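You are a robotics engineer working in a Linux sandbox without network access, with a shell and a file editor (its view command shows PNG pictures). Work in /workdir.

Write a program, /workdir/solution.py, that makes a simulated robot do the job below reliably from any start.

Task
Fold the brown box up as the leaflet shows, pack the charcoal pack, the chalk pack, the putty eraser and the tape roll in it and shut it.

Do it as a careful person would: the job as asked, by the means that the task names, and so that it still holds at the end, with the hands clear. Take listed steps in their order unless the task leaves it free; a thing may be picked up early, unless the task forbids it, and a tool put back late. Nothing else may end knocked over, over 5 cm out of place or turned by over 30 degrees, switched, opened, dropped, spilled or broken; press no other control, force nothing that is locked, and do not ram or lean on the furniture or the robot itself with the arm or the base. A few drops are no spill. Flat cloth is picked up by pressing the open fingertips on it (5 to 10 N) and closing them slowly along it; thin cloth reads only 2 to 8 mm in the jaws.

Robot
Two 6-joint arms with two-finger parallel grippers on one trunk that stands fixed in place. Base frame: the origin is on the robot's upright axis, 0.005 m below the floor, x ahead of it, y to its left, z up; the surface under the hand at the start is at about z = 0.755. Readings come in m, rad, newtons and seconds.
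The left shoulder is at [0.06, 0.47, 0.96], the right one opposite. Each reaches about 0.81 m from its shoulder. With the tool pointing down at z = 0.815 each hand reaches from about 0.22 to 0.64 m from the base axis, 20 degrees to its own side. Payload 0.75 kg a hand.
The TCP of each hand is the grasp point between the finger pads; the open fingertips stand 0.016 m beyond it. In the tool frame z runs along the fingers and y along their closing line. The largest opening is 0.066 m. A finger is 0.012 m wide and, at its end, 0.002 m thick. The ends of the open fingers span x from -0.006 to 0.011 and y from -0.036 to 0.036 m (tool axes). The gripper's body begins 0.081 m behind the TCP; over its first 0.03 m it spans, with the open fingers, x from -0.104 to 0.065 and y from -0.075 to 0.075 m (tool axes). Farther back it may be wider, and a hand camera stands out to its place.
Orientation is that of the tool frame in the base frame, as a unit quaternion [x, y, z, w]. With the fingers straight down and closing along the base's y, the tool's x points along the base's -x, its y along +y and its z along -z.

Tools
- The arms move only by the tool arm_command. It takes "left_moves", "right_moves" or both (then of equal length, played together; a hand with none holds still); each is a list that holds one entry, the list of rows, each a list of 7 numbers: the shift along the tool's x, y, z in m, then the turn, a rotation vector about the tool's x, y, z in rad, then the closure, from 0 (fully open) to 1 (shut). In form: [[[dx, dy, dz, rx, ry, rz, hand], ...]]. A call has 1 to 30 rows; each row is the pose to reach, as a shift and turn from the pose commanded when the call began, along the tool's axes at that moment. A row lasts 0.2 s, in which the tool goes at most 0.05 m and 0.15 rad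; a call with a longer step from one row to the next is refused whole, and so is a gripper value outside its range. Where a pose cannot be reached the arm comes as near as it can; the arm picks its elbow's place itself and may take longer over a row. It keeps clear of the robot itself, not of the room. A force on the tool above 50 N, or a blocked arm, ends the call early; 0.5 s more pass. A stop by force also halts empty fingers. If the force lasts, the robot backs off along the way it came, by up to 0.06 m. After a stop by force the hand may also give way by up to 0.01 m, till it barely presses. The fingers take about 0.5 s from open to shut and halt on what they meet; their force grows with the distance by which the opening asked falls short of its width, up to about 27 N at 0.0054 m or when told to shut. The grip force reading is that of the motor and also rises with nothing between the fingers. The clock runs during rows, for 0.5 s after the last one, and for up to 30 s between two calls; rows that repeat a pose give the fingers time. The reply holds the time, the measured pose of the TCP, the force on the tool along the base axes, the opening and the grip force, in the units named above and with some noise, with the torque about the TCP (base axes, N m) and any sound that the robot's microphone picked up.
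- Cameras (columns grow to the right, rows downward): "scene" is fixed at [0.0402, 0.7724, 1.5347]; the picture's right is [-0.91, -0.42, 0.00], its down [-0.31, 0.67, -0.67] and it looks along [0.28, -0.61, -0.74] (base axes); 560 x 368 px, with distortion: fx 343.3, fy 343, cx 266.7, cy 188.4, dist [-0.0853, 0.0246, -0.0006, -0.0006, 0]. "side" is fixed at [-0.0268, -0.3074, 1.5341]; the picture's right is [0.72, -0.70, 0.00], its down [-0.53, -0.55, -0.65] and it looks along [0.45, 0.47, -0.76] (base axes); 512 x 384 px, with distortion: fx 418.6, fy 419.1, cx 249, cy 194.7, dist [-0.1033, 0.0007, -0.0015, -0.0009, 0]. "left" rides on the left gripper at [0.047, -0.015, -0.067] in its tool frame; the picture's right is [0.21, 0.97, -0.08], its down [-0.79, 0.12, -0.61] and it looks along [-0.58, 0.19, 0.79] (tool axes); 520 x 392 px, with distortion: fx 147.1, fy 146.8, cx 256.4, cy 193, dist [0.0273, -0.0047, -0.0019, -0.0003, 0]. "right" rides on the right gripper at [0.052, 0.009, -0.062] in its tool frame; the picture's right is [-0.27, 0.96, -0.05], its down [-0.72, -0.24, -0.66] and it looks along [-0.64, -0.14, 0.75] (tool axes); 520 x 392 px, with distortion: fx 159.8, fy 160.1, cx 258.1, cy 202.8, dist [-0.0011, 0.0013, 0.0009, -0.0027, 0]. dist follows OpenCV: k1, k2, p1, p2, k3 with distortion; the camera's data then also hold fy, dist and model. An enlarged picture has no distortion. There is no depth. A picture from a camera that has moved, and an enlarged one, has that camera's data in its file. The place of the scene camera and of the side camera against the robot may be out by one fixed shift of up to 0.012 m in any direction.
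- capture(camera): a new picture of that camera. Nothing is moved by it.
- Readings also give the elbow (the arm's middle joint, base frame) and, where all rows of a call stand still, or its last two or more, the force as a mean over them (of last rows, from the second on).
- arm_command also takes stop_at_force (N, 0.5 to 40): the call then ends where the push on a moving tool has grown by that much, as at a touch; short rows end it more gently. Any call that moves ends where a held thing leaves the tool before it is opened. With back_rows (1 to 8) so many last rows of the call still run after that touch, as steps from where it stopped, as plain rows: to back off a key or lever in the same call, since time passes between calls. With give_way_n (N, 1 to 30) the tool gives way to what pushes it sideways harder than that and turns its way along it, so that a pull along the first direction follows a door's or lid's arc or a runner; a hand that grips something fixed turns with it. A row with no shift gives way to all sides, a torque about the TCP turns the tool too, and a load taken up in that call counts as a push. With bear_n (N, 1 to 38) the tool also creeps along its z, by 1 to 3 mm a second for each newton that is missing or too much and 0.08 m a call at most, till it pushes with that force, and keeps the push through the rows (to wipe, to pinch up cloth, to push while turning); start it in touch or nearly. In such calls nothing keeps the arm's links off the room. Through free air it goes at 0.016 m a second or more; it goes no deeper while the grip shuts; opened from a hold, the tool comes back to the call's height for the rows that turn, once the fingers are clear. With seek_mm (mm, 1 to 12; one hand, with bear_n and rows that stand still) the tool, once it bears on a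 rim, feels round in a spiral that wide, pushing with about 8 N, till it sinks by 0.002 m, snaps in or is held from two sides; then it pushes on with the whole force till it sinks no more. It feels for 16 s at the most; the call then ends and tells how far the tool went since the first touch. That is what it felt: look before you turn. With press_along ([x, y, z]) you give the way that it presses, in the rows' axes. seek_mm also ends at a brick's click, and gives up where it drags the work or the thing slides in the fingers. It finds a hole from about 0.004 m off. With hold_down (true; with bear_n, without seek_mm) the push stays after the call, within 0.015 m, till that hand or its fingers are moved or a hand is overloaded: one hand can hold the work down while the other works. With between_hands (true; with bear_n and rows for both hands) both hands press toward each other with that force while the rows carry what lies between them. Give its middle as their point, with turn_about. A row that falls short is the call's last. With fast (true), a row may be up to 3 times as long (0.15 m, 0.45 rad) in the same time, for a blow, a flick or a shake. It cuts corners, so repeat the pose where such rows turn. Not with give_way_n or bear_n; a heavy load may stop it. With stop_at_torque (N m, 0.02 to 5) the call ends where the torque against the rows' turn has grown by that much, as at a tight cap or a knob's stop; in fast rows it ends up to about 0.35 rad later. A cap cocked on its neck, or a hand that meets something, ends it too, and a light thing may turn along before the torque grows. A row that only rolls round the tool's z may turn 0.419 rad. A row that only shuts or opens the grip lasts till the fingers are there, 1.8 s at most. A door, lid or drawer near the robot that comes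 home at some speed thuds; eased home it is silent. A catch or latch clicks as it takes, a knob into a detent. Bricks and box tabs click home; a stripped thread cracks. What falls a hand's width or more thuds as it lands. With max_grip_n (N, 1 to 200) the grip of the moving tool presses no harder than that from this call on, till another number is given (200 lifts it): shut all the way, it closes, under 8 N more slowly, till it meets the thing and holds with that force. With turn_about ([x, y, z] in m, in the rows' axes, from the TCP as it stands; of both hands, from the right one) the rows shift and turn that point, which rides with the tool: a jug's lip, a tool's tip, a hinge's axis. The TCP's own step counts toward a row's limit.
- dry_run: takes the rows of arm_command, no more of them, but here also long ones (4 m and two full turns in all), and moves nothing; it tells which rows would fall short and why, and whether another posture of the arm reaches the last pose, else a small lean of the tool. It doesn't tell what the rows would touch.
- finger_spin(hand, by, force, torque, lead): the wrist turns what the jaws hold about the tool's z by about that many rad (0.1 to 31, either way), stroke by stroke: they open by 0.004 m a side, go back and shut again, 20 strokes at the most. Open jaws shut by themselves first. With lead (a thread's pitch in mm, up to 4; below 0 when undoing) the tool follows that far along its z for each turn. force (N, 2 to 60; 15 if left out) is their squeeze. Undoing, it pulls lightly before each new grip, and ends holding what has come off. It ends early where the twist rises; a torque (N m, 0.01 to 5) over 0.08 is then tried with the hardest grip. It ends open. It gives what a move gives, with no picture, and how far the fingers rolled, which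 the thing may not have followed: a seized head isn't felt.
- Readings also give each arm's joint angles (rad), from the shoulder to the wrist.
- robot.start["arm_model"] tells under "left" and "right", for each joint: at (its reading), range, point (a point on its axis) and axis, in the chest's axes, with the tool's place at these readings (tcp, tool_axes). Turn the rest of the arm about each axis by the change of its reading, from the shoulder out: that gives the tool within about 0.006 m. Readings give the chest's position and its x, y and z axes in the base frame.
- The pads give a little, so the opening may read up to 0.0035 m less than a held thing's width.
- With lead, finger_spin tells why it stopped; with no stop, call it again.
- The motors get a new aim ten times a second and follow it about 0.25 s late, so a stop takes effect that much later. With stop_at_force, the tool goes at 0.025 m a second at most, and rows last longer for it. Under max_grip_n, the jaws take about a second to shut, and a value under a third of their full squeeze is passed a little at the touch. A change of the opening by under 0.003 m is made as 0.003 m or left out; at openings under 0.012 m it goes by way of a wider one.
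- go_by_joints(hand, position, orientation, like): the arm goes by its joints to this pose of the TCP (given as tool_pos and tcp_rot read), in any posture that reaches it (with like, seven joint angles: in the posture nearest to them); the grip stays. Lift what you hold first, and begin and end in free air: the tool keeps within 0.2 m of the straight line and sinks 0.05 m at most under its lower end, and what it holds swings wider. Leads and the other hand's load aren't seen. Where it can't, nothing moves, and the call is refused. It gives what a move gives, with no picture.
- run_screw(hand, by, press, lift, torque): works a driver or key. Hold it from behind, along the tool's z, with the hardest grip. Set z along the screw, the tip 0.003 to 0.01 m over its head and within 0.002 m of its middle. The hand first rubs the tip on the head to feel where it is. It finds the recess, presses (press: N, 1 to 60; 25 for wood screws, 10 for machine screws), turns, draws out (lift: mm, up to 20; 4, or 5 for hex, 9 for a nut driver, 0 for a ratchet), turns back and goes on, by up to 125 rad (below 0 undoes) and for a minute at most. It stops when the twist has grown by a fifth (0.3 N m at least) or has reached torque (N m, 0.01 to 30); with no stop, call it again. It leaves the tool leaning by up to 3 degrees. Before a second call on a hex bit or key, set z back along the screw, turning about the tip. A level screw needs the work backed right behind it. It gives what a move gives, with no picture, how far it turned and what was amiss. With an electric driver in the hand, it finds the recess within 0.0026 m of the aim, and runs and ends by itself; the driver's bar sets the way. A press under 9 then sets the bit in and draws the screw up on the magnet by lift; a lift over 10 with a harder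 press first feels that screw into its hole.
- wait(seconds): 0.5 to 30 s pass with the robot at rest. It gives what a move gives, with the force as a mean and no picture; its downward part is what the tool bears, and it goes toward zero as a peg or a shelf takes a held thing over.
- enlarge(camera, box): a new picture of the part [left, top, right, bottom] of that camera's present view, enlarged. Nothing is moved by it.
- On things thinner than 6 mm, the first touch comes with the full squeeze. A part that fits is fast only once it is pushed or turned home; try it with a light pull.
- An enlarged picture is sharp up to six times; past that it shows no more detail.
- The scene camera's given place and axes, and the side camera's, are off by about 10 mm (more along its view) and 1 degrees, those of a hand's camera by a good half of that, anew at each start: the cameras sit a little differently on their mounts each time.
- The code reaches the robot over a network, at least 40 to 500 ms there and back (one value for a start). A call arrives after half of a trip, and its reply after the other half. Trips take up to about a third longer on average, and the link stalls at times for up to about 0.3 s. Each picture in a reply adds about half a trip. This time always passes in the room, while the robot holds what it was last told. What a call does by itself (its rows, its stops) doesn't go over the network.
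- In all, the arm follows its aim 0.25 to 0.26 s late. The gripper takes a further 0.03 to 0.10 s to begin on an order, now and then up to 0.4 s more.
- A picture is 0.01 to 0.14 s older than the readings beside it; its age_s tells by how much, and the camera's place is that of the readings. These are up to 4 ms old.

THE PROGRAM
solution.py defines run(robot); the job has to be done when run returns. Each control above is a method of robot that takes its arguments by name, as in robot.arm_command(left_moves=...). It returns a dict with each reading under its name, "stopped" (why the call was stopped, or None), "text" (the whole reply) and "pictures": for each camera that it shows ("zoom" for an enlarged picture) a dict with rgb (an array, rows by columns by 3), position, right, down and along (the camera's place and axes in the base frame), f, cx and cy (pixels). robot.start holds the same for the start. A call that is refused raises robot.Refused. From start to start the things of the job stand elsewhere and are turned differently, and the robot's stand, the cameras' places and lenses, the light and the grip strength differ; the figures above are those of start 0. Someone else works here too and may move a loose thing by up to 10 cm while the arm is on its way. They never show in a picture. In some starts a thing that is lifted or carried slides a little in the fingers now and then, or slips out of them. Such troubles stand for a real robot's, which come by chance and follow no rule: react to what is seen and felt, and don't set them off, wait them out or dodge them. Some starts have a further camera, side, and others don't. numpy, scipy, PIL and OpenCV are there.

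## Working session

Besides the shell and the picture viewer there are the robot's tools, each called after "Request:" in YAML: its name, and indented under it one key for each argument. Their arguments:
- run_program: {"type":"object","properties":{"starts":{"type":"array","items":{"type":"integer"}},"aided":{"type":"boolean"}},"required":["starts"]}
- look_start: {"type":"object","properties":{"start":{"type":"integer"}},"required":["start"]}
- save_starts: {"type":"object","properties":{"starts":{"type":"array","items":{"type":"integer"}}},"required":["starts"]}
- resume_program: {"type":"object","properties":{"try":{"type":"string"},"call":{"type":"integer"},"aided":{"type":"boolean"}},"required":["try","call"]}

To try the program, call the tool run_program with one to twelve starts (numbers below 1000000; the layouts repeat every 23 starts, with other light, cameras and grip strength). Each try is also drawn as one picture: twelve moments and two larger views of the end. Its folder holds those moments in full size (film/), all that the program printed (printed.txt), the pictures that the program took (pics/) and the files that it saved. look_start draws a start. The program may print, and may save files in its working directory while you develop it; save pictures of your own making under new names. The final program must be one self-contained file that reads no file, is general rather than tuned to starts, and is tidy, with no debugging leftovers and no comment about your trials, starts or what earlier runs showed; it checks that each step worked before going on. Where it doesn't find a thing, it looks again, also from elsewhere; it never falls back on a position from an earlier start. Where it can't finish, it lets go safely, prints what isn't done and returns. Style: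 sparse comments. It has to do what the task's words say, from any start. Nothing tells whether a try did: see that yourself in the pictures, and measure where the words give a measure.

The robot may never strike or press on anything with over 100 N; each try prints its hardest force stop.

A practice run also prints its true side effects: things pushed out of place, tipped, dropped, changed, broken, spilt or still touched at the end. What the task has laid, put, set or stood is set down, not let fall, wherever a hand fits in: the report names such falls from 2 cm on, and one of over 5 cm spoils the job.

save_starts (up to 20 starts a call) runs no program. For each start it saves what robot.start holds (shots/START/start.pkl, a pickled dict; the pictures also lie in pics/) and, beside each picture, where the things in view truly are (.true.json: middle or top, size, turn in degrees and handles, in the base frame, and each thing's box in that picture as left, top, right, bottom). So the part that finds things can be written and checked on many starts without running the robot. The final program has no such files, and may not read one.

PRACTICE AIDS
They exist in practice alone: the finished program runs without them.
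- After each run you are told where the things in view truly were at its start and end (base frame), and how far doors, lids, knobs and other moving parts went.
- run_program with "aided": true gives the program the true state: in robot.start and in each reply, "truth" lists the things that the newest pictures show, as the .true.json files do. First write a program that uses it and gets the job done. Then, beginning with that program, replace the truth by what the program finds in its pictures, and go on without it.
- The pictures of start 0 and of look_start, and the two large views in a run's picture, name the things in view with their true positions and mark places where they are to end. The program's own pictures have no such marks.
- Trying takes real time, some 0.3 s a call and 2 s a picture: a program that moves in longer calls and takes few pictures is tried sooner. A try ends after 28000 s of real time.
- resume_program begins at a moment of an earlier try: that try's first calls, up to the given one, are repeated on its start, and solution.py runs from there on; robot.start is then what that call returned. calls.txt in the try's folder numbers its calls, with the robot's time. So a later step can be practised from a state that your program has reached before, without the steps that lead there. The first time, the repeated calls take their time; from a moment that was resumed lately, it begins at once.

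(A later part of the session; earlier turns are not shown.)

```bash
cd /workdir && cat src/kin.py src/box.py src/arm.py
```

```text
import math
import re

import cv2
import numpy as np
from scipy import ndimage
from scipy.optimize import least_squares
from scipy.spatial.transform import Rotation

MM = 1e-3
DEG = math.pi / 180
EX, EY, EZ = np.eye(3)


def unit(v):
    return np.asarray(v, float) / np.linalg.norm(v)


def rot(vector):
    return cv2.Rodrigues(np.asarray(vector, float).reshape(3, 1))[0]


def rotvec(R):
    return Rotation.from_matrix(R).as_rotvec()


def pose(R=None, p=(0, 0, 0)):
    T = np.eye(4)
    if R is not None:
        T[:3, :3] = R
    T[:3, 3] = p
    return T


def inv(T):
    return pose(T[:3, :3].T, -T[:3, :3].T @ T[:3, 3])


def apply(T, points):
    return np.asarray(points, float) @ T[:3, :3].T + T[:3, 3]


def turn_about(point, vector):
    R = rot(vector)
    return pose(R, point - R @ point)


def wrap(angle, period=2 * math.pi):
    return (angle + period / 2) % period - period / 2


def blend(A, B, s):
    return pose(A[:3, :3] @ rot(s * rotvec(A[:3, :3].T @ B[:3, :3])), (1 - s) * A[:3, 3] + s * B[:3, 3])


class Kinematics:
    UPPER, CRANK, FORE, HAND = 0.305853, 0.195953, 0.3, 0.199744
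    TOOL = np.array([[0., 0, 1], [0, 1, 0], [-1, 0, 0]])

    def __init__(self, model, chest):
        self.shoulder = np.round(np.add(model['point'][1], chest), 3)
        self.sense = model['axis'][0][2]
        self.low, self.high = np.delete(np.array(model['range']), 2, 0).T

    def chain(self, q):
        s = self.sense
        waist = rot(EZ * s * q[0])
        elbow = self.shoulder + waist @ rot(EY * (q[1] + self.CRANK)) @ EZ * self.UPPER
        fore = waist @ rot(EY * (q[1] + q[2] - math.pi / 2)) @ rot(EX * s * q[3])
        wrist = elbow + fore[:, 0] * self.FORE
        hand = fore @ rot(EY * q[4]) @ rot(EX * s * q[5])
        axes = np.array([s * EZ, waist[:, 1], waist[:, 1], s * fore[:, 0], fore[:, 1], s * hand[:, 0]])
        points = np.array([self.shoulder, self.shoulder, elbow, wrist, wrist, wrist])
        return pose(hand @ self.TOOL, wrist + hand[:, 0] * self.HAND), axes, points

    def forward(self, q):
        return self.chain(q)[0]

    def jacobian(self, q):
        T, axes, points = self.chain(q)
        return np.vstack([np.cross(axes, T[:3, 3] - points).T, axes.T])

    def inverse(self, T):
        s = self.sense
        d = T[:3, 3] - T[:3, 2] * self.HAND - self.shoulder
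        span = np.linalg.norm(d)
        a, b = self.UPPER, self.FORE
        if not 0.05 < span < a + b - 1e-4:
            return None
        heading = math.atan2(d[1], d[0])
        upper = math.atan2(math.hypot(d[0], d[1]), d[2]) - math.acos((a * a + span ** 2 - b * b) / (2 * a * span))
        bend = math.acos((span ** 2 - a * a - b * b) / (2 * a * b))
        W = (rot(EZ * heading) @ rot(EY * (upper + bend - math.pi / 2))).T @ T[:3, :3] @ self.TOOL.T
        return np.array([s * heading, upper - self.CRANK, bend + self.CRANK, s * math.atan2(W[1, 0], -W[2, 0]),
                         math.acos(np.clip(W[0, 0], -1, 1)), s * math.atan2(W[0, 1], W[0, 2])])

    def margin(self, T):
        q = self.inverse(T)
        return -1.0 if q is None else min((q - self.low).min(), (self.high - q).min(), q[2] - self.CRANK - 0.15, q[4] - 0.15)


class Camera:
    def __init__(self, picture):
        self.rgb = np.ascontiguousarray(picture['rgb'], np.uint8)
        u, _, vt = np.linalg.svd(np.c_[picture['right'], picture['down'], picture['along']])
        self.T = pose(u @ vt, picture['position'])
        self.focal = np.array([picture['f'], picture.get('fy', picture['f'])], float)
        self.centre = np.array([picture['cx'], picture['cy']], float)
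        self.dist = np.array(picture.get('dist', np.zeros(5)), float)
        r = np.linspace(0, 2.5, 251)
        slope = np.gradient(r * (1 + self.dist[0] * r ** 2 + self.dist[1] * r ** 4 + self.dist[4] * r ** 6), r)
        self.limit = r[np.argmax(np.r_[slope[:-1] < 0.55, True])] ** 2
        self.log = np.log(cv2.GaussianBlur(self.rgb.astype(np.float32), (0, 0), 0.8) + 25)

    def project(self, points, T=None):
        T = self.T if T is None else T
        d = (np.asarray(points, float) - T[:3, 3]) @ T[:3, :3]
        depth = np.maximum(d[..., 2], 1e-4)
        x, y = d[..., 0] / depth, d[..., 1] / depth
        k1, k2, p1, p2, k3 = self.dist
        r2 = x * x + y * y
        c = np.minimum(r2, self.limit)
        gain = 1 + c * (k1 + c * (k2 + c * k3)) + np.minimum(r2 - c, 1)
        fade = c / np.maximum(r2, 1e-12)
        return np.stack([x * gain + fade * (2 * p1 * x * y + p2 * (r2 + 2 * x * x)),
                         y * gain + fade * (p1 * (r2 + 2 * y * y) + 2 * p2 * x * y)], -1) * self.focal + self.centre

    def rays(self, px):
        K = np.array([[self.focal[0], 0, self.centre[0]], [0, self.focal[1], self.centre[1]], [0, 0, 1]])
        xy = cv2.undistortPoints(np.asarray(px, float).reshape(-1, 1, 2), K, self.dist).reshape(-1, 2)
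        return np.c_[xy, np.ones(len(xy))] @ self.T[:3, :3].T

    def inside(self, px, border=2):
        h, w = self.rgb.shape[:2]
        return (px[..., 0] > border) & (px[..., 1] > border) & (px[..., 0] < w - 1 - border) & (px[..., 1] < h - 1 - border)


def sample(image, px):
    flat = np.clip(px.reshape(-1, px.shape[-2], 2), -1e4, 1e4).astype(np.float32)
    out = cv2.remap(image, flat[..., 0], flat[..., 1], cv2.INTER_LINEAR, borderMode=cv2.BORDER_REPLICATE)
    return out.reshape(px.shape[:-1] + image.shape[2:])


def mirrored(half):
    return half + [(-u, v) for u, v in half[::-1]]


def die_cut():
    """Panels of the blank in mm: parent, a point on the crease, its axis, outline. u runs across, v toward the lid."""
    panels = {
        'base': (None, (0, 0), EX, mirrored([(91.5, -96.5), (91.5, 96.5)])),
        'front': ('base', (0, -96.5), -EX, mirrored([(93, -141.5), (93, -96.5)])),
        'top': ('front', (0, -141.5), -EX, mirrored([(89, -148.5), (89, -141.5)])),
        'inner': ('top', (0, -148.5), -EX, mirrored([(33.5, -192), (35.5, -195), (65, -195), (67, -192), (86, -192), (89, -148.5)])),
        'back': ('base', (0, 96.5), EX, mirrored([(91.5, 96.5), (91.5, 141.5)])),
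        'lid': ('back', (0, 141.5), EX, mirrored([(87.5, 141.5), (87.5, 324)])),
        'flap': ('lid', (0, 324), EX, mirrored([(81.5, 324), (70, 360)])),
    }
    for s in (-1, 1):
        for name, parent, point, axis, outline in (
                ('side', 'base', (91.5, 0), -s * EY, [(91.5, -93.3), (136.5, -93.3), (136.5, 93.3), (91.5, 93.3)]),
                ('front ear', ('side', s), (114, -93.3), -EX, [(95, -151.5), (125, -151.5), (134.5, -131), (134.5, -93.3), (95, -93.3)]),
                ('back ear', ('side', s), (114, 93.3), EX, [(95, 93.3), (134.5, 93.3), (134.5, 125), (124.5, 145), (95, 145)]),
                ('wing', 'lid', (87.5, 230), -s * EY, [(87.5, 147.5), (96.5, 150), (105.5, 157.5), (114.5, 170), (123.5, 187.5), (123.5, 303), (87.5, 317)])):
            panels[name, s] = (parent, (s * point[0], point[1]), axis, [(s * u, v) for u, v in outline][::s])
    return {k: (p, np.r_[c, 0] * MM, a, np.array(o) * MM) for k, (p, c, a, o) in panels.items()}


PANELS = die_cut()
NAMES = list(PANELS)
HALF_CARD = 1.5 * MM
PANEL_LOW = np.array([np.r_[PANELS[n][3].min(0), -HALF_CARD] for n in NAMES])
PANEL_HIGH = np.array([np.r_[PANELS[n][3].max(0), HALF_CARD] for n in NAMES])
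CHART_ORIGIN, CHART_STEP = np.array([-0.16, -0.22]), 0.25 * MM


def panel_chart():
    chart = np.zeros((2400, 1280), np.uint8)
    for i, name in enumerate(NAMES):
        cv2.fillPoly(chart, [np.round((PANELS[name][3] - CHART_ORIGIN) / CHART_STEP).astype(np.int32)], i + 1)
    return chart


CHART = panel_chart()


def panel_at(uv):
    i = np.clip(np.round((uv - CHART_ORIGIN) / CHART_STEP), 0, [1279, 2399]).astype(int)
    return CHART[i[..., 1], i[..., 0]].astype(int) - 1


def cut_edges(spacing=2.5 * MM):
    rows = []
    slots = [(0, np.array([(u - 18.5, -92), (u - 18.5, -87), (u + 18.5, -87), (u + 18.5, -92)]) * MM) for u in (-50.3, 50.3)]
    k = 0
    for i, outline in [(i, PANELS[n][3]) for i, n in enumerate(NAMES)] + slots:
        for a, b in zip(outline, np.roll(outline, -1, 0)):
            along = unit(b - a)
            out = np.array([along[1], -along[0]])
            n = int(np.linalg.norm(b - a) / spacing)
            k += 1
            for p in a + np.outer((np.arange(n) + 0.5) / max(n, 1), b - a):
                if panel_at(p + 0.8 * MM * out) < 0 or outline is not PANELS[NAMES[i]][3]:
                    rows.append([i, *p, 0, *out, 0, *along, 0, k, panel_at(p + 6 * MM * out) >= 0])
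    rows = np.array(rows)
    return rows[:, 0].astype(int), rows[:, 1:4], rows[:, 4:7], rows[:, 7:10], rows[:, 10].astype(int), rows[:, 11] > 0


EDGE_PANEL, EDGE_POINT, EDGE_OUT, EDGE_ALONG, EDGE_ID, EDGE_SLIT = cut_edges()


class Box:
    """Pose of the base panel and the angle of each crease in degrees."""

    def __init__(self, T, angles=None):
        self.T = T
        self.angles = dict.fromkeys(NAMES, 0.0) | (angles or {})

    def bent(self, angles):
        return Box(self.T, self.angles | angles)

    def frames(self):
        out = {None: self.T}
        for name, (parent, point, axis, _) in PANELS.items():
            out[name] = out[parent] @ turn_about(point, axis * self.angles[name] * DEG)
        return np.array([out[n] for n in NAMES])

    def point(self, name, u, v, w=0):
        return apply(self.frames()[NAMES.index(name)], np.array([u, v, w]) * MM)

    def crease(self, name, along=0.0):
        """Frame on a crease: x into the parent panel, z out of its inner face; the panel folds about +y."""
        parent, point, axis, _ = PANELS[name]
        return self.frames()[NAMES.index(parent)] @ pose(np.c_[np.cross(axis, EZ), axis, EZ], point + np.abs(axis) * along * MM)

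    def crossings(self, eye, points, frames, level=0.0):
        """Per panel, where the line from the eye through each point meets it: 1 at the point, inf for a miss."""
        R = frames[:, :3, :3]
        origin = np.einsum('pi,pij->pj', eye - frames[:, :3, 3], R)[:, None]
        way = (points - eye) @ R
        t = (level - origin[..., 2]) / np.where(np.abs(way[..., 2]) < 1e-9, 1e-9, way[..., 2])
        hit = panel_at(origin[..., :2] + t[..., None] * way[..., :2]) == np.arange(len(R))[:, None]
        return np.where(hit & (t > 0), t, np.inf)

    def contour(self, cam, T=None):
        """Visible points of the cut edges: index, place on the blank, pixel, outward normal, and if card lies behind."""
        T = cam.T if T is None else T
        eye, frames = T[:3, 3], self.frames()
        R = frames[EDGE_PANEL, :3, :3]
        P = np.einsum('nij,nj->ni', R, EDGE_POINT) + frames[EDGE_PANEL, :3, 3]
        out, along = np.einsum('nij,nj->ni', R, EDGE_OUT), np.einsum('nij,nj->ni', R, EDGE_ALONG)
        across = np.cross(P - eye, along)
        across /= np.linalg.norm(across, axis=1)[:, None] + 1e-12
        across *= np.where(np.sum(across * out, 1) < 0, -1, 1)[:, None]
        face = np.sign(np.sum(across * R[:, :, 2], 1)) * HALF_CARD
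        P = P + R[:, :, 2] * face[:, None]
        px = cam.project(P, T)
        keep = np.flatnonzero(cam.inside(px, 6) & ((P - eye) @ T[:3, 2] > 0.02))
        probe = P[keep] + 0.7 * MM * across[keep]
        t = np.minimum(self.crossings(eye, probe, frames, HALF_CARD), self.crossings(eye, probe, frames, -HALF_CARD))
        t[EDGE_PANEL[keep], np.arange(len(keep))] = np.inf
        t = t.min(0)
        keep, backed = keep[t > 1], np.isfinite(t[t > 1])
        tangent = cam.project(P[keep] + 1e-4 * along[keep], T) - px[keep]
        normal = tangent[:, ::-1] * [1, -1] / (np.linalg.norm(tangent, axis=1)[:, None] + 1e-12)
        normal *= np.sign(np.sum(normal * (cam.project(P[keep] + 1e-4 * across[keep], T) - px[keep]), 1))[:, None]
        return keep, EDGE_POINT[keep] + np.outer(face[keep], EZ), px[keep], normal, backed


class Trouble(Exception):
    pass


class Stopped(Trouble):
    pass


class OutOfReach(Trouble):
    pass


def small(x):
    return pose(rot(x[3:6]), x[:3])


FULL_GAP = 65.9 * MM
TIP = np.array([2.5, 0, 16]) * MM


class Arm:
    """Plans in true poses. Sag and friction of the soft joints are fed forward."""
    SAG = np.array([0, 3.15, 1.8, 17, 12, 0]) * 1e-3
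    DRY = np.array([2.9, 9.5, 8, 3.4, 4.6, 4.2]) * 1e-3
    LOADED = np.array([0, 1.4, 0, 0, 0, 0]) * 1e-3
    STIFFNESS = np.array([43, 265, 227, 78, 37, 10.4])

    def __init__(self, name, start):
        self.name = name
        self.kin = Kinematics(start['arm_model'][name], start['chest position'])
        self.offsets, self.mount = np.zeros(6), np.zeros(6)
        self.way, self.trim = np.zeros(6), np.zeros(6)
        self.shoulder_bias, self.preload, self.push = np.zeros(2), np.zeros(6), np.zeros(3)
        self.command = self.aim = None
        self.take(start)
        self.gap = self.opening

    def take(self, reply):
        n = self.name
        self.read = pose(Rotation.from_quat(reply[n + '_tcp_rot']).as_matrix(), reply[n + '_tool_pos'])
        self.q = np.delete(reply[n + '_joint angles'], 2)
        self.opening = reply[n + '_opening']
        self.force = np.array(reply[n + '_ft_force'])

    def correction(self, q):
        return self.kin.forward(q + self.offsets) @ inv(self.kin.forward(q))

    @property
    def tool(self):
        return self.correction(self.q) @ self.read

    @property
    def goal(self):
        return self.kin.forward(self.aim)

    def gravity(self, q):
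        T, axes, points = self.kin.chain(q)
        torque = np.zeros(6)
        for mass, p, n in ((0.79, 0.3 * points[1] + 0.7 * points[2], 2), (0.73, 0.38 * points[2] + 0.62 * points[3], 3),
                           (0.75, points[3] + 0.075 * T[:3, 2], 6)):
            torque[:n] += np.sum(np.cross(p - points[:n], -9.81 * mass * EZ) * axes[:n], 1)
        return torque

    def solve(self, T):
        if self.kin.margin(T) <= 0:
            raise OutOfReach(f'the {self.name} hand cannot reach {np.round(T[:3, 3], 3)}')
        return self.kin.inverse(T)

    def step_to(self, q, push):
        dq = (q - self.aim) / 0.0006
        torque = self.kin.jacobian(q).T @ np.r_[push, np.cross(self.kin.forward(q)[:3, :3] @ TIP, push)]
        preload = torque / self.STIFFNESS
        self.way = np.clip(self.way + dq + (preload - self.preload) / 0.004, -1, 1)
        self.aim, self.preload, self.push = q, preload, push
        g = self.gravity(q)
        lag = self.SAG * g - self.way * (self.DRY + self.LOADED * np.abs(g))
        lag[1] += self.shoulder_bias @ [1, self.way[1]]
        T = self.kin.forward(q - self.offsets - lag + preload)
        return pose(rot(self.trim[3:]) @ T[:3, :3], T[:3, 3] + self.trim[:3])

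    def halted(self):
        q = self.kin.inverse(self.read)
        self.command = self.kin.forward(q - self.SAG * self.gravity(q))

    def error(self):
        goal, tool = self.goal, self.tool
        return np.r_[goal[:3, 3] - tool[:3, 3], rotvec(goal[:3, :3] @ tool[:3, :3].T)]


class Rig:
    def __init__(self, robot):
        self.robot = robot
        self.left, self.right = Arm('left', robot.start), Arm('right', robot.start)
        self.arms = {'left': self.left, 'right': self.right}
        self.heard = ''

    def take(self, reply):
        for arm in self.arms.values():
            arm.take(reply)
        self.heard += reply['text']

    def anchor(self, arm, T):
        reply = self.robot.go_by_joints(hand=arm.name, position=T[:3, 3].tolist(),
                                        orientation=Rotation.from_matrix(T[:3, :3]).as_quat().tolist())
        self.take(reply)
        arm.command, arm.aim = T, arm.q + arm.offsets
        arm.way, arm.trim = np.zeros(6), np.zeros(6)

    def play(self, tracks, **options):
        """tracks: per arm, equally many (joint angles, finger gap, push)."""
        rows = {arm: [] for arm in tracks}
        last = {arm: arm.command for arm in tracks}
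        for steps in zip(*tracks.values()):
            aims = {arm: (arm.step_to(q, push), gap) for arm, (q, gap, push) in zip(tracks, steps)}
            moves = [inv(last[arm]) @ T for arm, (T, _) in aims.items()]
            n = 1 + int(max(max(np.linalg.norm(D[:3, 3]) / 0.048, np.linalg.norm(rotvec(D[:3, :3])) / 0.145) for D in moves))
            for arm, (T, gap) in aims.items():
                rows[arm] += [(blend(last[arm], T, (i + 1) / n), gap) for i in range(n)]
                last[arm] = T
        done, total = 0, len(next(iter(rows.values())))
        while done < total:
            part = range(done, min(done + 30, total))
            moves = {}
            for arm in tracks:
                steps = [(inv(arm.command) @ rows[arm][i][0], rows[arm][i][1]) for i in part]
                moves[arm.name + '_moves'] = [[[*D[:3, 3].tolist(), *rotvec(D[:3, :3]).tolist(), float(np.clip(1 - gap / FULL_GAP, 0, 1))]
                                               for D, gap in steps]]
                arm.command, arm.gap = rows[arm][part[-1]]
            reply = self.robot.arm_command(**moves, **options)
            self.take(reply)
            if 'out of reach' in reply['text']:
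                for arm in tracks:
                    arm.halted()
                raise Stopped('a hand fell short of its path')
            if not reply['stopped']:
                done += len(part)
                continue
            for arm in tracks:
                arm.halted()
            if 'held thing' not in reply['stopped']:
                raise Stopped(reply['stopped'])
            done += int(re.search(r'row (\d+)', reply['stopped']).group(1))
            done = min(done, total - 1)

    def line(self, arm, poses, gap=None, step=10 * MM, rest=0, push=(0, 0, 0)):
        track, A, now, push = [], arm.goal, arm.gap, np.array(push, float)
        gaps = gap if np.ndim(gap) else [arm.gap if gap is None else gap] * len(poses)
        for B, g in zip(poses, gaps):
            D = inv(A) @ B
            n = 1 + int(max(np.linalg.norm(D[:3, 3]) / step, np.linalg.norm(rotvec(D[:3, :3])) / min(0.12, 15 * step)))
            track += [(arm.solve(blend(A, B, (i + 1) / n)), now + (g - now) * (i + 1) / n, push) for i in range(n)]
            A, now = B, g
        return track + track[-1:] * rest

    def move(self, arm, poses, gap=None, step=10 * MM, rest=0, push=(0, 0, 0), **options):
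        self.play({arm: self.line(arm, poses, gap, step, rest, push)}, **options)

    def swing(self, arm, postures, gap=None):
        track, q0 = [], arm.aim
        for q1 in postures:
            shift = np.linalg.norm((arm.kin.forward(q1) - arm.kin.forward(q0))[:3, 3])
            n = 1 + int(max(np.linalg.norm(q1 - q0) / 0.13, shift / 0.035))
            track += [(q0 + (q1 - q0) * (i + 1) / n, arm.gap if gap is None else gap, np.zeros(3)) for i in range(n)]
            q0, swept = q1, abs(q1[1] - q0[1])
        arm.trim = np.zeros(6)
        self.play({arm: track})
        if swept > 0.05:
            miss = -arm.error()[2] / arm.kin.jacobian(arm.q)[2, 1]
            arm.shoulder_bias += 0.2 * np.clip(miss, -0.008, 0.008) * np.array([1, arm.way[1]])

    def nudge(self, arm, twist):
        J = arm.kin.jacobian(arm.aim)
        dq = J.T @ np.linalg.solve(J @ J.T + 1e-5 * np.eye(6), twist)
        arm.way = np.clip(arm.way + dq / 0.0006, -1, 1)
        arm.trim += twist
        self.play({arm: [(arm.aim, arm.gap, arm.push)] * 2})

    def settle(self, arm, tolerance=0.8 * MM, axes=(1, 1, 1), tries=3):
        for _ in range(tries):
            e = arm.error()[:3] * axes
            if np.abs(e).max() < tolerance:
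                break
            self.nudge(arm, np.r_[np.clip(e, -0.01, 0.01), 0, 0, 0])


def hand_pose(tip, closing, lean=(0, 0, 0), finger=0, gap=0.0):
    """Tool pose with a fingertip (0: their middle) at tip. The jaws close along closing; the wrist leans toward lean by its length."""
    y = unit([closing[0], closing[1], 0])
    R = rot(np.cross(EZ, lean)) @ np.c_[np.cross(y, -EZ), y, -EZ]
    return pose(R, tip - R @ (TIP + EY * finger * gap / 2))
```

```bash
cd /workdir && cat src/see.py src/plan.py
```

```text
class View(Camera):
    def __init__(self, picture, arm=None, shift=None):
        super().__init__(picture)
        self.given, self.arm, self.shift = self.T, arm, shift
        self.q = arm.q.copy() if arm else None
        self.slack = np.zeros(6)
        self.place()

    def place(self):
        if self.arm:
            self.T = self.arm.correction(self.q) @ self.given @ small(self.arm.mount) @ small(self.slack)
        else:
            self.T = self.given @ small(self.shift) @ small(self.slack)
        return self.T

    def edge_profiles(self, px, normal, backed, reach):
        spots = px[:, None] + np.arange(-reach - 5, reach + 6)[None, :, None] * normal[:, None]
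        log = sample(self.log, spots)
        blue, warmth = np.exp(log[..., 2]), log[..., 0] - log[..., 2]
        rise = (blue[:, 6:-4] - blue[:, 4:-6]) / np.maximum(blue[:, 7:-3], blue[:, 3:-7])
        cools = np.maximum(warmth[:, :-10], warmth[:, 3:-7]) - warmth[:, 7:-3] > 0.1
        usable = (log[:, :-10, 0] > math.log(90)) & self.inside(spots[:, 5:-5], 4)
        return rise, usable & cools & (rise > 0.06) & ~backed[:, None]

    def match(self, box, reach):
        index, local, px, normal, backed = box.contour(self)
        if len(index) == 0:
            return index, local, px, normal
        g, ok = self.edge_profiles(px, normal, backed, reach)
        ok[:, [0, -1]] = False
        ok[:, 1:-1] &= (g[:, 1:-1] >= g[:, :-2]) & (g[:, 1:-1] > g[:, 2:])
        score = ok * np.minimum(g, 0.15) * np.exp(-0.5 * (np.arange(-reach, reach + 1) / reach) ** 2)
        i = np.flatnonzero(ok.any(1))
        j = score[i].argmax(1)
        a, b, c = g[i, j - 1], g[i, j], g[i, j + 1]
        shift = j - reach + 0.5 * (a - c) / np.minimum(a - 2 * b + c, -1e-6)
        return index[i], local[i], px[i] + shift[:, None] * normal[i], normal[i]


def twist_of(A, B):
    D = A @ inv(B)
    return np.r_[D[:3, 3], rotvec(D[:3, :3])]


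def edge_rows(view, box, matches):
    """Pixel misfits of matched edge points, and how they change with a twist of those points."""
    index, local, target, normal = matches
    frames = box.frames()[EDGE_PANEL[index]]
    P = np.einsum('nij,nj->ni', frames[:, :3, :3], local) + frames[:, :3, 3]
    px = view.project(P)
    g = np.stack([np.sum((view.project(P + 1e-6 * e) - px) * normal, 1) for e in np.eye(3)], 1) / 1e-6
    return np.sum((px - target) * normal, 1), np.c_[g, np.cross(P, g)]


def shifted(T, x):
    return pose(rot(x[3:]) @ T[:3, :3], T[:3, 3] + x[:3])


def calibrate(views, box, reaches=(20, 14, 9, 6, 4, 3)):
    """Fits joint offsets, camera mounts and the blank's pose to all pictures of the flat blank."""
    start, move = box.T, np.zeros(6)
    blocks = {id(move): (move, np.array([.03, .03, .01, 1e-6, 1e-6, .1]))}
    owned = []
    for v in views:
        own = [(v.slack, np.repeat([0.6 * MM, 0.004] if v.arm else [1e-5, 1e-4], 3))]
        if v.arm:
            own += [(v.arm.offsets, np.array([.01, .01, .012, .03, .03, .04])), (v.arm.mount, np.repeat([4 * MM, 0.007], 3))]
        else:
            own += [(v.shift, np.array([.008, .008, .012, .012, .012, .012]))]
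        blocks.update({id(x): (x, s) for x, s in own})
        owned.append([x for x, _ in own])
    slot = {key: np.arange(6 * i, 6 * i + 6) for i, key in enumerate(blocks)}
    sigma = np.concatenate([s for _, s in blocks.values()])
    for reach in reaches:
        matches = [v.match(box, reach) for v in views]
        for _ in range(3):
            H = np.diag(sigma ** -2.0)
            b = np.concatenate([x for x, _ in blocks.values()]) / sigma ** 2
            for v, own, m in zip(views, owned, matches):
                if len(m[0]) < 15:
                    continue
                base = v.place()
                twists = [twist_of(shifted(start, move + 1e-6 * e), box.T) for e in np.eye(6)]
                for x in own:
                    for k in range(6):
                        x[k] += 1e-6
                        twists.append(-twist_of(v.place(), base))
                        x[k] -= 1e-6
                v.place()
                r, G = edge_rows(v, box, m)
                J = G @ np.array(twists).T / 1e-6
                w = 1 / (1 + (4 * r / reach) ** 2) / max(4, reach ** 2 / 2)
                cols = np.concatenate([slot[id(x)] for x in [move] + own])
                H[np.ix_(cols, cols)] += J.T @ (J * w[:, None])
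                b[cols] += J.T @ (w * r)
            step = np.linalg.solve(H, b)
            for key, (x, _) in blocks.items():
                x -= step[slot[key]]
            box.T = shifted(start, move)
            for v in views:
                v.place()


def carried_by(name):
    def above(n):
        return n is not None and (n == name or above(PANELS[n][0]))
    return np.array([above(n) for n in NAMES])


CARRIED = {name: carried_by(name) for name in NAMES}


def refine(views, box, creases=None, drift=(8 * MM, 0.05), reaches=(14, 9, 6, 4, 3)):
    """Fits the box's place on the table and the named creases (name: spread in degrees) to the pictures."""
    creases = creases or {}
    names, start, first = list(creases), box.T, box.angles
    n = 3 + len(names)
    sigma = np.r_[drift[0], drift[0], drift[1], [creases[k] * DEG for k in names],
                  np.concatenate([np.repeat([0.8 * MM, 0.006] if v.arm else [0.3 * MM, 0.0005], 3) for v in views])]
    x = np.zeros(len(sigma))
    for reach in reaches:
        matches = [v.match(box, reach) for v in views]
        for _ in range(3):
            H, b = np.diag(sigma ** -2.0), x / sigma ** 2
            frames = box.frames()
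            twists = [np.r_[EX, 0, 0, 0], np.r_[EY, 0, 0, 0], np.r_[np.cross(box.T[:3, 3], EZ), EZ]]
            for k in names:
                F = frames[NAMES.index(k)]
                axis = F[:3, :3] @ PANELS[k][2]
                twists.append(np.r_[np.cross(apply(F, PANELS[k][1]), axis), axis])
            moved = np.array([CARRIED['base']] * 3 + [CARRIED[k] for k in names] + [CARRIED['base']] * 6).T
            for i, (v, m) in enumerate(zip(views, matches)):
                if len(m[0]) < 8:
                    continue
                own = [-np.r_[a, 0, 0, 0] for a in v.T[:3, :3].T] + [-np.r_[np.cross(v.T[:3, 3], a), a] for a in v.T[:3, :3].T]
                r, G = edge_rows(v, box, m)
                J = G @ np.array(twists + own).T * moved[EDGE_PANEL[m[0]]]
                w = 1 / (1 + (4 * r / reach) ** 2) / max(4, reach ** 2 / 2)
                cols = np.r_[:n, n + 6 * i:n + 6 * i + 6]
                H[np.ix_(cols, cols)] += J.T @ (J * w[:, None])
                b[cols] += J.T @ (w * r)
            x -= np.linalg.solve(H, b)
            box = Box(shifted(start, np.r_[x[:2], 0, 0, 0, x[2]]), first | {k: first[k] + x[3 + j] / DEG for j, k in enumerate(names)})
            for i, v in enumerate(views):
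                v.slack = x[n + 6 * i:n + 6 * i + 6].copy()
                v.place()
    return box


def hand_spheres():
    """x, y, z, radius in the tool frame, and how far each moves along y with the finger gap."""
    spheres = []
    for depth, r in ((1, 1), (8, 2.5), (17, 4), (28, 6), (42, 8), (58, 11), (76, 15)):
        for x in (-2.3 - min(0.384 * depth, 26) + r, 7.3 + min(0.23 * depth, 16) - r):
            spheres += [(x, f * (0.123 * depth + r), 16 - depth, r, f * 500) for f in (-1, 1)]
    spheres += [(x, y, -96, 16, 0) for x in (-16, 16) for y in (-60, -36, -12, 12, 36, 60)]
    spheres += [(-52, 0, -108, 20, 0), (-90, 0, -112, 31, 0), (52, 0, -73, 17, 0)] + [(0, 0, z, 38, 0) for z in (-135, -168, -200)]
    return np.array(spheres) * MM


SPHERES = hand_spheres()
FINGER_ENDS, FINGERS = 12, 28
TRUNK_FRONT, TRUNK_TOP = 0.19, 0.86


def solid_distance(frames, low, high, points):
    local = (points - frames[:, None, :3, 3]) @ frames[:, :3, :3]
    return np.linalg.norm(np.maximum(np.maximum(low[:, None] - local, local - high[:, None]), 0), axis=2).min(0)


def raised(T, height):
    return pose(None, EZ * height * MM) @ T


def backed(T, distance):
    return T @ pose(None, -EZ * distance * MM)


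class Mover:
    """Moves the arms clear of the table, the trunk, the box, the things and each other."""

    def __init__(self, robot):
        self.rig = Rig(robot)
        self.left, self.right = self.rig.left, self.rig.right
        self.box = None
        self.things = {}
        self.far_limit = 0.63

    def other(self, arm):
        return self.right if arm is self.left else self.left

    @property
    def table(self):
        return self.box.T[2, 3] - HALF_CARD

    @staticmethod
    def shape(arm, q, gap):
        T, _, joints = arm.kin.chain(q)
        hand = apply(T, SPHERES[:, :3] + np.outer(SPHERES[:, 4] * gap, EY))
        forearm = joints[3] + np.outer(np.linspace(0.1, 1, 8), joints[2] - joints[3])
        return np.vstack([hand, forearm]), np.r_[SPHERES[:, 3], np.full(8, 0.046)]

    def clearance_test(self, arm, touching=False, box=None, beside=None):
        """Gives the least distance of a posture from all obstacles. When touching, the fingers may meet box and table."""
        other = self.other(arm)
        there, radii = self.shape(other, other.aim if beside is None else beside, FULL_GAP)
        frames = (box or self.box).frames()
        things = np.array([t.T for t in self.things.values()] + [pose()])
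        sizes = np.array([t.size for t in self.things.values()] + [np.zeros(3)]) / 2
        ends, fingers = (FINGER_ENDS, FINGERS) if touching else (0, 0)

        def clearance(q, gap):
            P, r = self.shape(arm, q, gap)
            height = P[:, 2] - self.table
            return min((height - r)[ends:].min() + 0.01 * touching,
                       (np.hypot(np.maximum(P[:, 0] - TRUNK_FRONT, 0), np.maximum(P[:, 2] - TRUNK_TOP, 0)) - r).min(),
                       (self.far_limit + 0.25 * height - P[:, 0] - r).min(),
                       (np.linalg.norm(P[:, None] - there, axis=2) - r[:, None] - radii).min() - 0.02,
                       (solid_distance(frames, PANEL_LOW, PANEL_HIGH, P[fingers:]) - r[fingers:]).min(),
                       (solid_distance(things, -sizes, sizes, P[ends:]) - r[ends:]).min())
        return clearance

    def ease(self, arm, poses, gap, clearance):
        """1 if the arm gets through these poses with room to spare, below 0 if it does not."""
        score, last = 1.0, None
        for T in poses:
            margin = arm.kin.margin(T)
            if margin < 0.08:
                return -1.0
            q = arm.kin.inverse(T)
            if last is not None and np.abs(q - last).max() > 1.6:
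                return -1.0
            score, last = min(score, (margin - 0.08) / 0.25, clearance(q, gap) / 0.012), q
        return score

    def choose(self, arm, options, poses_of, gap=FULL_GAP, box=None):
        """options: (cost, option). Picks the cheapest one whose poses the arm gets through easily."""
        clearance = self.clearance_test(arm, True, box)
        best, best_value = None, -np.inf
        for cost, option in sorted(options, key=lambda o: o[0]):
            if 1 - cost <= best_value:
                break
            score = self.ease(arm, poses_of(option), gap, clearance)
            if score > 0 and score - cost > best_value:
                best, best_value = option, score - cost
        if best is None:
            raise OutOfReach(f'no posture of the {arm.name} arm suits this step')
        return best

    def home(self, arm):
        return hand_pose(arm.kin.shoulder + [0.2, 0.17 * arm.kin.sense, 0.13], EY)

    def travel(self, arm, T, gap=None):
        gap = arm.gap if gap is None else gap
        clearance, wide = self.clearance_test(arm), max(gap, arm.gap)
        q0, q1 = arm.aim, arm.solve(T)
        needed = min(0.02, clearance(q0, wide) - 0.002, clearance(q1, wide) - 0.002)

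        def free(route):
            for a, b in zip([q0] + route, route):
                n = 2 + int(np.linalg.norm((b - a) * [1, 1, 1, 0.5, 0.5, 0.3]) / 0.03)
                if any(clearance(a + (b - a) * i / n, wide) < needed for i in range(1, n + 1)):
                    return False
            return True

        home = self.home(arm)
        detours = [[]]
        for level in (0.08, 0.13, 0.2, 0.3, 0.35):
            ups = [raised(X, max(0, self.table + level - X[2, 3]) / MM) for X in (arm.goal, T)]
            detours += [ups[:1], ups[1:], ups]
        detours += [[home]] + [[d[0], home, d[1]] for d in detours if len(d) == 2]
        for detour in detours:
            if all(arm.kin.margin(X) > 0.03 for X in detour):
                route = [arm.kin.inverse(X) for X in detour] + [q1]
                if free(route):
                    return self.rig.swing(arm, route, gap)
        raise OutOfReach(f'the {arm.name} arm finds no free way')

    def park(self, arm):
        self.travel(arm, self.home(arm), FULL_GAP)

    def approach(self, arm, T, gap, distance=55, short=8):
        self.travel(arm, raised(T, distance), gap)
        self.rig.move(arm, [raised(T, short)])
        self.rig.settle(arm, axes=(1, 1, 0.5))
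        self.rig.move(arm, [T], step=3 * MM)

    def rise(self, arm, height=60):
        self.rig.move(arm, [raised(arm.goal, height)])

    @staticmethod
    def toward_shoulder(arm, point):
        return unit((arm.kin.shoulder - point) * [1, 1, 0])

    def leaning(self, arm, tip, turn=0.0, least=0.0, way=None):
        """Fingertips at tip, the wrist leaning toward the shoulder as little as the reach allows; turn rolls the hand."""
        way = self.toward_shoulder(arm, tip) if way is None else way
        for lean in np.arange(least, 76, 1.5):
            R = hand_pose(tip, np.cross(way, EZ), way * lean * DEG)[:3, :3] @ rot(EZ * turn * DEG)
            T = pose(R, tip - R @ TIP)
            if np.linalg.norm(T[:3, 3] - R[:, 2] * arm.kin.HAND - arm.kin.shoulder) < 0.586:
                break
        return T
```

```bash
cd /workdir && cat src/job.py src/dev.py src/e2.py
```

```text
class Stance:
    """Hand poses across a crease: x into the parent panel, z up from it (mm), roll toward the parent (degrees)."""

    def __init__(self, name, along, flip, tilt):
        self.name, self.along, self.flip, self.tilt = name, along, flip, tilt

    def at(self, box, x, z, roll, gap, finger=1):
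        R = rot(EY * roll * DEG) @ rot(EX * self.tilt * DEG) @ np.c_[self.flip * EY, self.flip * EX, -EZ]
        tip = TIP + (EY * finger * self.flip * gap / 2 - EX * 4.8 * np.sign(self.tilt * self.flip)) * MM
        return box.crease(self.name, self.along) @ pose(R, np.array([x, 0, z]) * MM - R @ tip)

    def gripping(self, box, radius, angle, lag=3):
        return self.at(box, -radius * math.cos(angle * DEG), radius * math.sin(angle * DEG), angle + lag - 90, 0)


def stances(name, places):
    return [(abs(along) / 300 + abs(tilt) / 60, Stance(name, along, flip, tilt))
            for along in places for flip in (1, -1) for tilt in (0, 10, -10, 20, -20, 30, -30)]


def endwise(box, name, along, end, radius, angle, flip):
    """Hand pose that holds a panel by one end, the fingers lying along the crease."""
    R = rot(EY * angle * DEG)
    y, z = flip * R[:, 2], -end * EY
    tool = np.c_[np.cross(y, z), y, z]
    return box.crease(name, along) @ pose(tool, -R[:, 0] * radius * MM - tool @ TIP)


class Job(Mover):
    def __init__(self, robot):
        super().__init__(robot)
        self.fixed = {n: View(p, shift=np.zeros(6)) for n, p in robot.start['pictures'].items() if n in ('scene', 'side')}
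        self.keeps = 0.58

    def snapshot(self, arm):
        return View(self.rig.robot.capture(camera=arm.name)['pictures'][arm.name], arm)

    def at(self, u, v, w=0):
        return apply(self.box.T, np.array([u, v, w]) * MM)

    def way(self, u, v, w=0):
        return self.box.T[:3, :3] @ [u, v, w]

    def expect(self, angles):
        self.box = self.box.bent(angles)

    def dwell(self, seconds):
        self.rig.take(self.rig.robot.wait(seconds=seconds))

    def wake(self):
        for arm in (self.left, self.right):
            self.rig.anchor(arm, pose(np.diag([-1., 1, -1]), arm.read[:3, 3] + 0.01 * EZ))
        self.park(self.right)

    def survey(self):
        views = list(self.fixed.values())
        for arm, stations in ((self.left, ((0, 100, 150, 0, 0, 0), (-20, 120, 110, -80, 0, 30), (0, 0, 110, -90, -30, 0), (-30, -40, 120, -30, 0, -30),
                                           (0, 40, 110, 30, 20, 10), (-20, 130, 110, 80, -30, -10), (0, -60, 120, 60, -10, 30))),
                              (self.right, ((-40, -200, 140, 0, -20, -20), (0, -180, 110, 60, -35, 0), (-60, -150, 110, 120, 0, -35), (-20, -220, 140, 90, 0, 0)))):
            for u, v, w, turn, lu, lv in stations:
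                T = hand_pose(self.at(u, v, w), rot(EZ * turn * DEG) @ self.way(0, 1), self.way(lu, lv) * DEG)
                while arm.kin.margin(T) < 0.15:
                    T[:2, 3] += 0.01 * unit((arm.kin.shoulder - T[:3, 3])[:2])
                self.travel(arm, T, FULL_GAP)
                views.append(self.snapshot(arm))
            self.park(arm)
        calibrate(views, self.box)
        return views

    def lever(self, name, edge, slant=0.0):
        """Raises a panel off the table: one fingertip pins the crease, the other clamps the cut edge, and the hand rolls."""
        arm, rig, press = self.left, self.rig, -14 * EZ
        x, _, z = apply(inv(self.box.crease(name)), edge) / MM
        gap = 5.5 - x + min(z / 6, 3)
        start = -2.5 + slant
        options = [(cost + (55 - roll) / 40, (s, roll)) for cost, s in stances(name, (0, 35, -35, 70, -70)) for roll in (55, 45, 35)]
        s, roll = self.choose(arm, options, lambda o: [o[0].at(self.box, 3, z, t, gap) for z, t in ((60, 0), (2, 0), (2, o[1] / 2), (12, o[1]))])
        self.approach(arm, s.at(self.box, 3, 1.5, start, gap), gap * MM)
        rig.move(arm, [arm.goal], push=press, rest=1)
        rig.move(arm, [s.at(self.box, 3, 1.5, start, gap - 2.5)], (gap - 12) * MM, push=press, rest=3, max_grip_n=9)
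        held = arm.opening / MM
        caught = held > gap - 9
        if caught:
            rig.move(arm, [s.at(self.box, 3, 1.5, roll, held - 3)], (held - 14) * MM, step=5 * MM, push=press, rest=12)
            rig.move(arm, [s.at(self.box, 3, 1.5, roll - 12, held - 3)], step=5 * MM, push=press)
        rig.move(arm, [s.at(self.box, 3, 3, roll - 15 if caught else 0, gap + 4)], (gap + 4) * MM, rest=1)
        rig.move(arm, [s.at(self.box, 3, z, 0, gap + 4) for z in (6, 75)])
        return roll + 6 if caught else 0

    def fork(self, name):
        arm, rig = self.left, self.rig
        angle = self.box.angles[name]
        options = [(cost + abs(lean - 15) / 30, (s, lean)) for cost, s in stances(name, (0, 35, -35, 70, -70))
                   for lean in (5, 10, 15, 20) if angle + lean > 58]
        s, lean = self.choose(arm, options, lambda o: [o[0].at(self.box, 2, z, -o[1], 42) for z in (70, 12)]
                              + [o[0].gripping(self.box, 16, a) for a in (100, 134)], 30 * MM)
        self.approach(arm, s.at(self.box, 2, 14, -lean, 42), 42 * MM)
        x = 1.5 - 11 * math.tan((lean + 2) * DEG)
        gaps = np.array([30, 24, 18, 14, 10, 6, 3, 0])
        rig.move(arm, [s.at(self.box, x, 11, -lean, max(g, 3)) for g in gaps], gaps * MM, step=2 * MM, rest=2, max_grip_n=22)
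        return s

    def raise_side(self, side):
        name, arm, rig = ('side', side), self.left, self.rig
        while self.box.angles[name] < 41:
            gain = self.lever(name, self.box.point(name, side * 136.5, 0))
            self.expect({name: 0.53 * (self.box.angles[name] + gain)})
            self.look([name])
        s = self.fork(name)
        rig.move(arm, [s.gripping(self.box, 11.5, a, 5) for a in (85, 100, 115, 125, 135)], step=5 * MM)
        self.dwell(10)
        rig.move(arm, [s.gripping(self.box, 11.5, a, 0) for a in (120, 100, 86)], step=5 * MM)
        rig.move(arm, [arm.goal], 36 * MM, rest=2)
        self.rise(arm, 70)
        self.expect({name: 135 * self.keeps})
        self.look([name])

    def hold_down(self, arm, spots, beside, force=10):
        """Presses the open fingertips on one of the spots, clear of the postures that the other arm is to go through."""
        tests = [self.clearance_test(arm, True, beside=q) for q in beside]
        poses = [self.leaning(arm, p, least=least) for p in spots for least in (15, 30, 40)]
        T = max(poses, key=lambda T: self.ease(arm, [T, raised(T, 50)], FULL_GAP, lambda q, gap: min(t(q, gap) for t in tests)))
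        self.approach(arm, T, FULL_GAP)
        self.rig.move(arm, [T], push=-force * EZ, rest=1)

    def turn_ear(self, name, spots):
        arm, rig, side = self.left, self.rig, name[1]
        end = side * (1 if name[0] == 'back ear' else -1)
        first, most = self.box.angles[name], min(86 / self.keeps, 155)

        def held(angle, flip, lift=0):
            return endwise(self.box, name, side * (8 + lift), end, 35, angle, flip)

        flip = self.choose(arm, [(0, 1), (0, -1)], lambda f: [held(first, f, 50)] + [held(a, f) for a in np.linspace(first, most, 5)], 20 * MM)
        self.park(arm)
        self.hold_down(self.right, spots, [arm.solve(held(a, flip)) for a in np.linspace(first, most, 5)])
        self.approach(arm, held(first, flip), 24 * MM, 45, 18)
        rig.move(arm, [arm.goal], 0, rest=4, max_grip_n=15)
        rig.move(arm, [held(a, flip) for a in np.linspace(first, most, 16)])
        self.dwell(10)
        rest = most * self.keeps
        rig.move(arm, [held(a, flip) for a in np.linspace(most, rest + 3, 7)])
        rig.move(arm, [arm.goal], 22 * MM, rest=2)
        self.rise(arm, 55)
        self.rise(self.right, 50)
        self.expect({name: rest})
        self.park(self.right)
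        self.look([name, ('side', side)])

import pickle, base64, zlib, io, os, re
from PIL import Image
np.set_printoptions(suppress=True, linewidth=200, precision=1)
import builtins
def print(*a):
    with open('log.txt', 'a') as f: builtins.print(*a, file=f)
def tip(J, a, f=-1): return apply(inv(J.box.T) @ a.tool, TIP + EY * f * a.opening / 2) * 1000
def brief(J, a, tag='', f=-1):
    print(f"#{J.rig.robot.n} {tag} {tip(J,a,f).round(1).tolist()} F{(J.box.T[:3,:3].T@a.force).round().astype(int).tolist()} o{a.opening*1000:.1f} {J.rig.robot.state()}".replace(', ', ','))
SHORT = {'left side': ('side', -1), 'right side': ('side', 1), 'left front ear': ('front ear', -1), 'right front ear': ('front ear', 1),
         'front wall': 'front', 'wall top': 'top', 'inner wall': 'inner', 'left back ear': ('back ear', -1), 'right back ear': ('back ear', 1),
         'back wall': 'back', 'lid': 'lid', 'left lid wing': ('wing', -1), 'right lid wing': ('wing', 1), 'lid flap': 'flap'}
def abbr(k):
    return k if isinstance(k, str) else ''.join(w[0] for w in k[0].split()) + '-+'[k[1] > 0]
def fmt(angles):
    return ' '.join(f'{abbr(k)}={v:.0f}' for k, v in angles.items() if abs(v) > 1.5)
class Spy:
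    def __init__(s, robot):
        s.r = robot; s.start = robot.start; s.Refused = robot.Refused; s.n = 0; s.th = {}; s.ang = {}; s.fresh = {}; s.k = 0; s.rec = []; s.J = None; s.take(robot.start)
    def take(s, r):
        s.fresh = {}
        for t in r.get('truth', []):
            s.th[t['name']] = t
            if 'moves' in t and t['name'][10:] in SHORT: s.ang[SHORT[t['name'][10:]]] = s.fresh[SHORT[t['name'][10:]]] = t['now']
    def box(s):
        b = s.th['brown box']; return Box(pose(rot(EZ * b['yaw'] * DEG), b['centre']), dict(s.ang))
    def state(s):
        b = s.th.get('brown box')
        if not b: return ''
        return f"box {[round(x*1000) for x in b['centre']]} {b['yaw']:.0f} t{b['tilt']} " + fmt({k: s.fresh[k] for k in NAMES if k in s.fresh})
    def __getattr__(s, name):
        def f(**k):
            s.n += 1
            r = getattr(s.r, name)(**k); s.take(r)
            s.last = r
            if s.J and name == 'arm_command':
                s.rec.append((s.n, {a.name: a.command for a in s.J.rig.arms.values()}, {x: y for x, y in r.items() if x not in ('pictures', 'truth', 'text')}))
                if s.n % 5 == 0: pickle.dump(s.rec, open('rec.pkl', 'wb'))
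            odd = [l for l in r['text'].split('\n') if not re.match(r'(left_|right_|chest|time_s|taken|left joints|right joints|[\d.]+ times|every row)', l)]
            if odd: print(f'  #{s.n} !', ' | '.join(odd)[:300])
            return r
        return f
def note(J, tag=''):
    r = J.rig
    o = ' '.join(f"{a.name[0]}: e{(J.box.T[:3,:3].T@a.error()[:3]*1000).round().astype(int).tolist()} fz{a.force[2]:.0f} o{a.opening*1000:.1f}" for a in r.arms.values() if a.aim is not None and a.tool[2,3]<J.box.T[2,3]+0.29)
    print(f'#{r.robot.n} {tag} {o} | {r.robot.state()}'.replace(', ', ','))
def snap(J, tag, P=None, half=0.16, cams=('scene', 'side')):
    spy = J.rig.robot
    for cam in cams:
        if cam in ('left', 'right'):
            p = spy.capture(camera=cam)['pictures'][cam]
        elif cam in J.fixed:
            c = J.fixed[cam]; Q = J.box.T[:3, 3] + 0.03 * EZ if P is None else P
            x, y = c.project(Q); h = half / np.linalg.norm(Q - c.T[:3, 3]) * c.focal[0]
            H, W = c.rgb.shape[:2]
            p = spy.enlarge(camera=cam, box=[max(0, int(x - h)), max(0, int(y - h * .7)), min(W, int(x + h)), min(H, int(y + h * .7))])['pictures']['zoom']
        else: continue
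        Image.fromarray(p['rgb']).save(f's{spy.n:03d}_{tag}_{cam}.png')
def checkpoint(J, tag):
    spy = J.rig.robot; J.rig.robot = None; J.rig.heard = ''
    import copy
    K = copy.deepcopy(J); J.rig.robot = spy
    for c in K.fixed.values():
        for a, v in list(vars(c).items()):
            if isinstance(v, np.ndarray) and v.size > 1e4: setattr(c, a, np.zeros(v.shape[:2] + (0,)))
    open(f'ck_{tag}.txt', 'w').write(base64.b64encode(zlib.compress(pickle.dumps(Packer.pack(K)))).decode() + f' {spy.n}')
    print(f'CHECKPOINT {tag} call {spy.n}')
class Packer:
    @staticmethod
    def pack(o):
        f = io.BytesIO()
        class P(pickle.Pickler):
            def persistent_id(s, x):
                return x.__name__ if isinstance(x, type) and globals().get(x.__name__) is x and x.__module__ == Packer.__module__ else None
        P(f).dump(o); return f.getvalue()
    @staticmethod
    def unpack(b):
        class U(pickle.Unpickler):
            def persistent_load(s, n): return globals()[n]
        return U(io.BytesIO(b)).load()
def restore(spy):
    b, n = CHECK.split()
    J = Packer.unpack(pickle.loads(zlib.decompress(base64.b64decode(b)))); J.rig.robot = spy; spy.n = int(n); spy.J = J
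    return J
def overlay(view, box, name):
    im = view.rgb.copy()
    _, _, px, _, bk = box.contour(view)
    for p, b in zip(px, bk): im[int(round(p[1])), int(round(p[0]))] = (255, 0, 255) if b else (0, 255, 0)
    Image.fromarray(im).save(name)
def run(robot):
    import traceback
    spy = Spy(robot)
    J = restore(spy) if CHECK else Job(spy)
    spy.J = J
    try: experiment(J, J.rig, J.rig.left, J.rig.right, spy)
    except Exception: print(traceback.format_exc()[-700:])
    pickle.dump(spy.rec, open('rec.pkl', 'wb'))
    checkpoint(J, 'end')
class Thing:
    def __init__(s, T, size): s.T, s.size = T, size
ITEMS = {'charcoal pack': 'charcoal pack', 'chalk pack': 'chalk pack', 'putty eraser': 'putty eraser', 'tape roll': 'tape roll'}
def true_things(J):
    spy = J.rig.robot
    J.things = {k: Thing(pose(rot(EZ * spy.th[k]['yaw'] * DEG), spy.th[k]['centre']), np.array(spy.th[k]['size'])) for k in ITEMS if k in spy.th}
def true_look(J, names=(), *a, **k):
    spy = J.rig.robot; pics = {}; spy.seen = {}
    for cam in ('left', 'right'): pics[cam] = spy.capture(camera=cam)['pictures'][cam]; spy.seen.update(spy.fresh)
    for cam, c in J.fixed.items():
        Q = J.at(0, 40, 40); x, y = c.project(Q); h = 0.27 / np.linalg.norm(Q - c.T[:3, 3]) * c.focal[0]; H, W = c.rgb.shape[:2]
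        pics[cam] = spy.enlarge(camera=cam, box=[max(0, int(x - h)), max(0, int(y - h * .8)), min(W, int(x + h)), min(H, int(y + h * .8))])['pictures']['zoom']; spy.seen.update(spy.fresh)
    guess = J.box; z = J.box.T[2, 3]
    J.box = Box(spy.box().T, guess.angles | spy.seen); J.box.T[2, 3] = z; true_things(J)
    pickle.dump(dict(pics=pics, T=J.box.T, angles=J.box.angles, guess=(guess.T, guess.angles), names=list(names), th=spy.th,
                     arms={a.name: (a.q, a.offsets, a.mount, a.opening) for a in J.rig.arms.values()}, fixed={n: (c.given, c.shift) for n, c in J.fixed.items()}), open(f'look{spy.n:04d}.pkl', 'wb'))
    print(f"#{spy.n} LOOK {(J.box.T[:2,3]*1000).round().astype(int).tolist()} {spy.th['brown box']['yaw']:.0f} {fmt(spy.seen)}")
def traced(J):
    play = Rig.play
    def f(s, tracks, **k):
        import sys
        fr = sys._getframe(1)
        while fr.f_code.co_name in ('move', 'swing', 'nudge', 'settle'): fr = fr.f_back
        try: play(s, tracks, **k)
        finally:
            if fr.f_code.co_name not in QUIET:
                for a in tracks: brief(J, a, f"{fr.f_code.co_name}:{fr.f_lineno-fr.f_code.co_firstlineno} {a.name[0]} e{(J.box.T[:3,:3].T@a.error()[:3]*1000).round().astype(int).tolist()} g{s.robot.last[a.name+'_grip_force']:.0f}", 0)
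    Rig.play = f
QUIET = {'travel', 'approach', 'rise'}
Job.look=true_look
def experiment(J,rig,L,R,spy):
    J.left,J.right,J.things,J.far_limit,J.keeps=L,R,{},0.63,0.58
    traced(J);QUIET.add('lever')
    J.look()
    fork=J.fork
    def carry(name):
        s=fork(name)
        if name[1]<0:
            goal=pose(None,[0.405,0.23,J.box.T[2,3]]); rig.move(L,[s.gripping(J.box,11.5,85)]); J.box=Box(goal,J.box.angles); rig.move(L,[s.gripping(J.box,11.5,85)],step=8*MM)
        return s
    J.fork=carry
    try: J.raise_side(-1)
    finally: del J.fork
    J.raise_side(1)
    checkpoint(J,'sides')
    for s in (-1,1):
        J.turn_ear(('front ear',s),[J.at(u,v,1.5) for u in (-45,0,45) for v in (-172,)])
    checkpoint(J,'ears')
```

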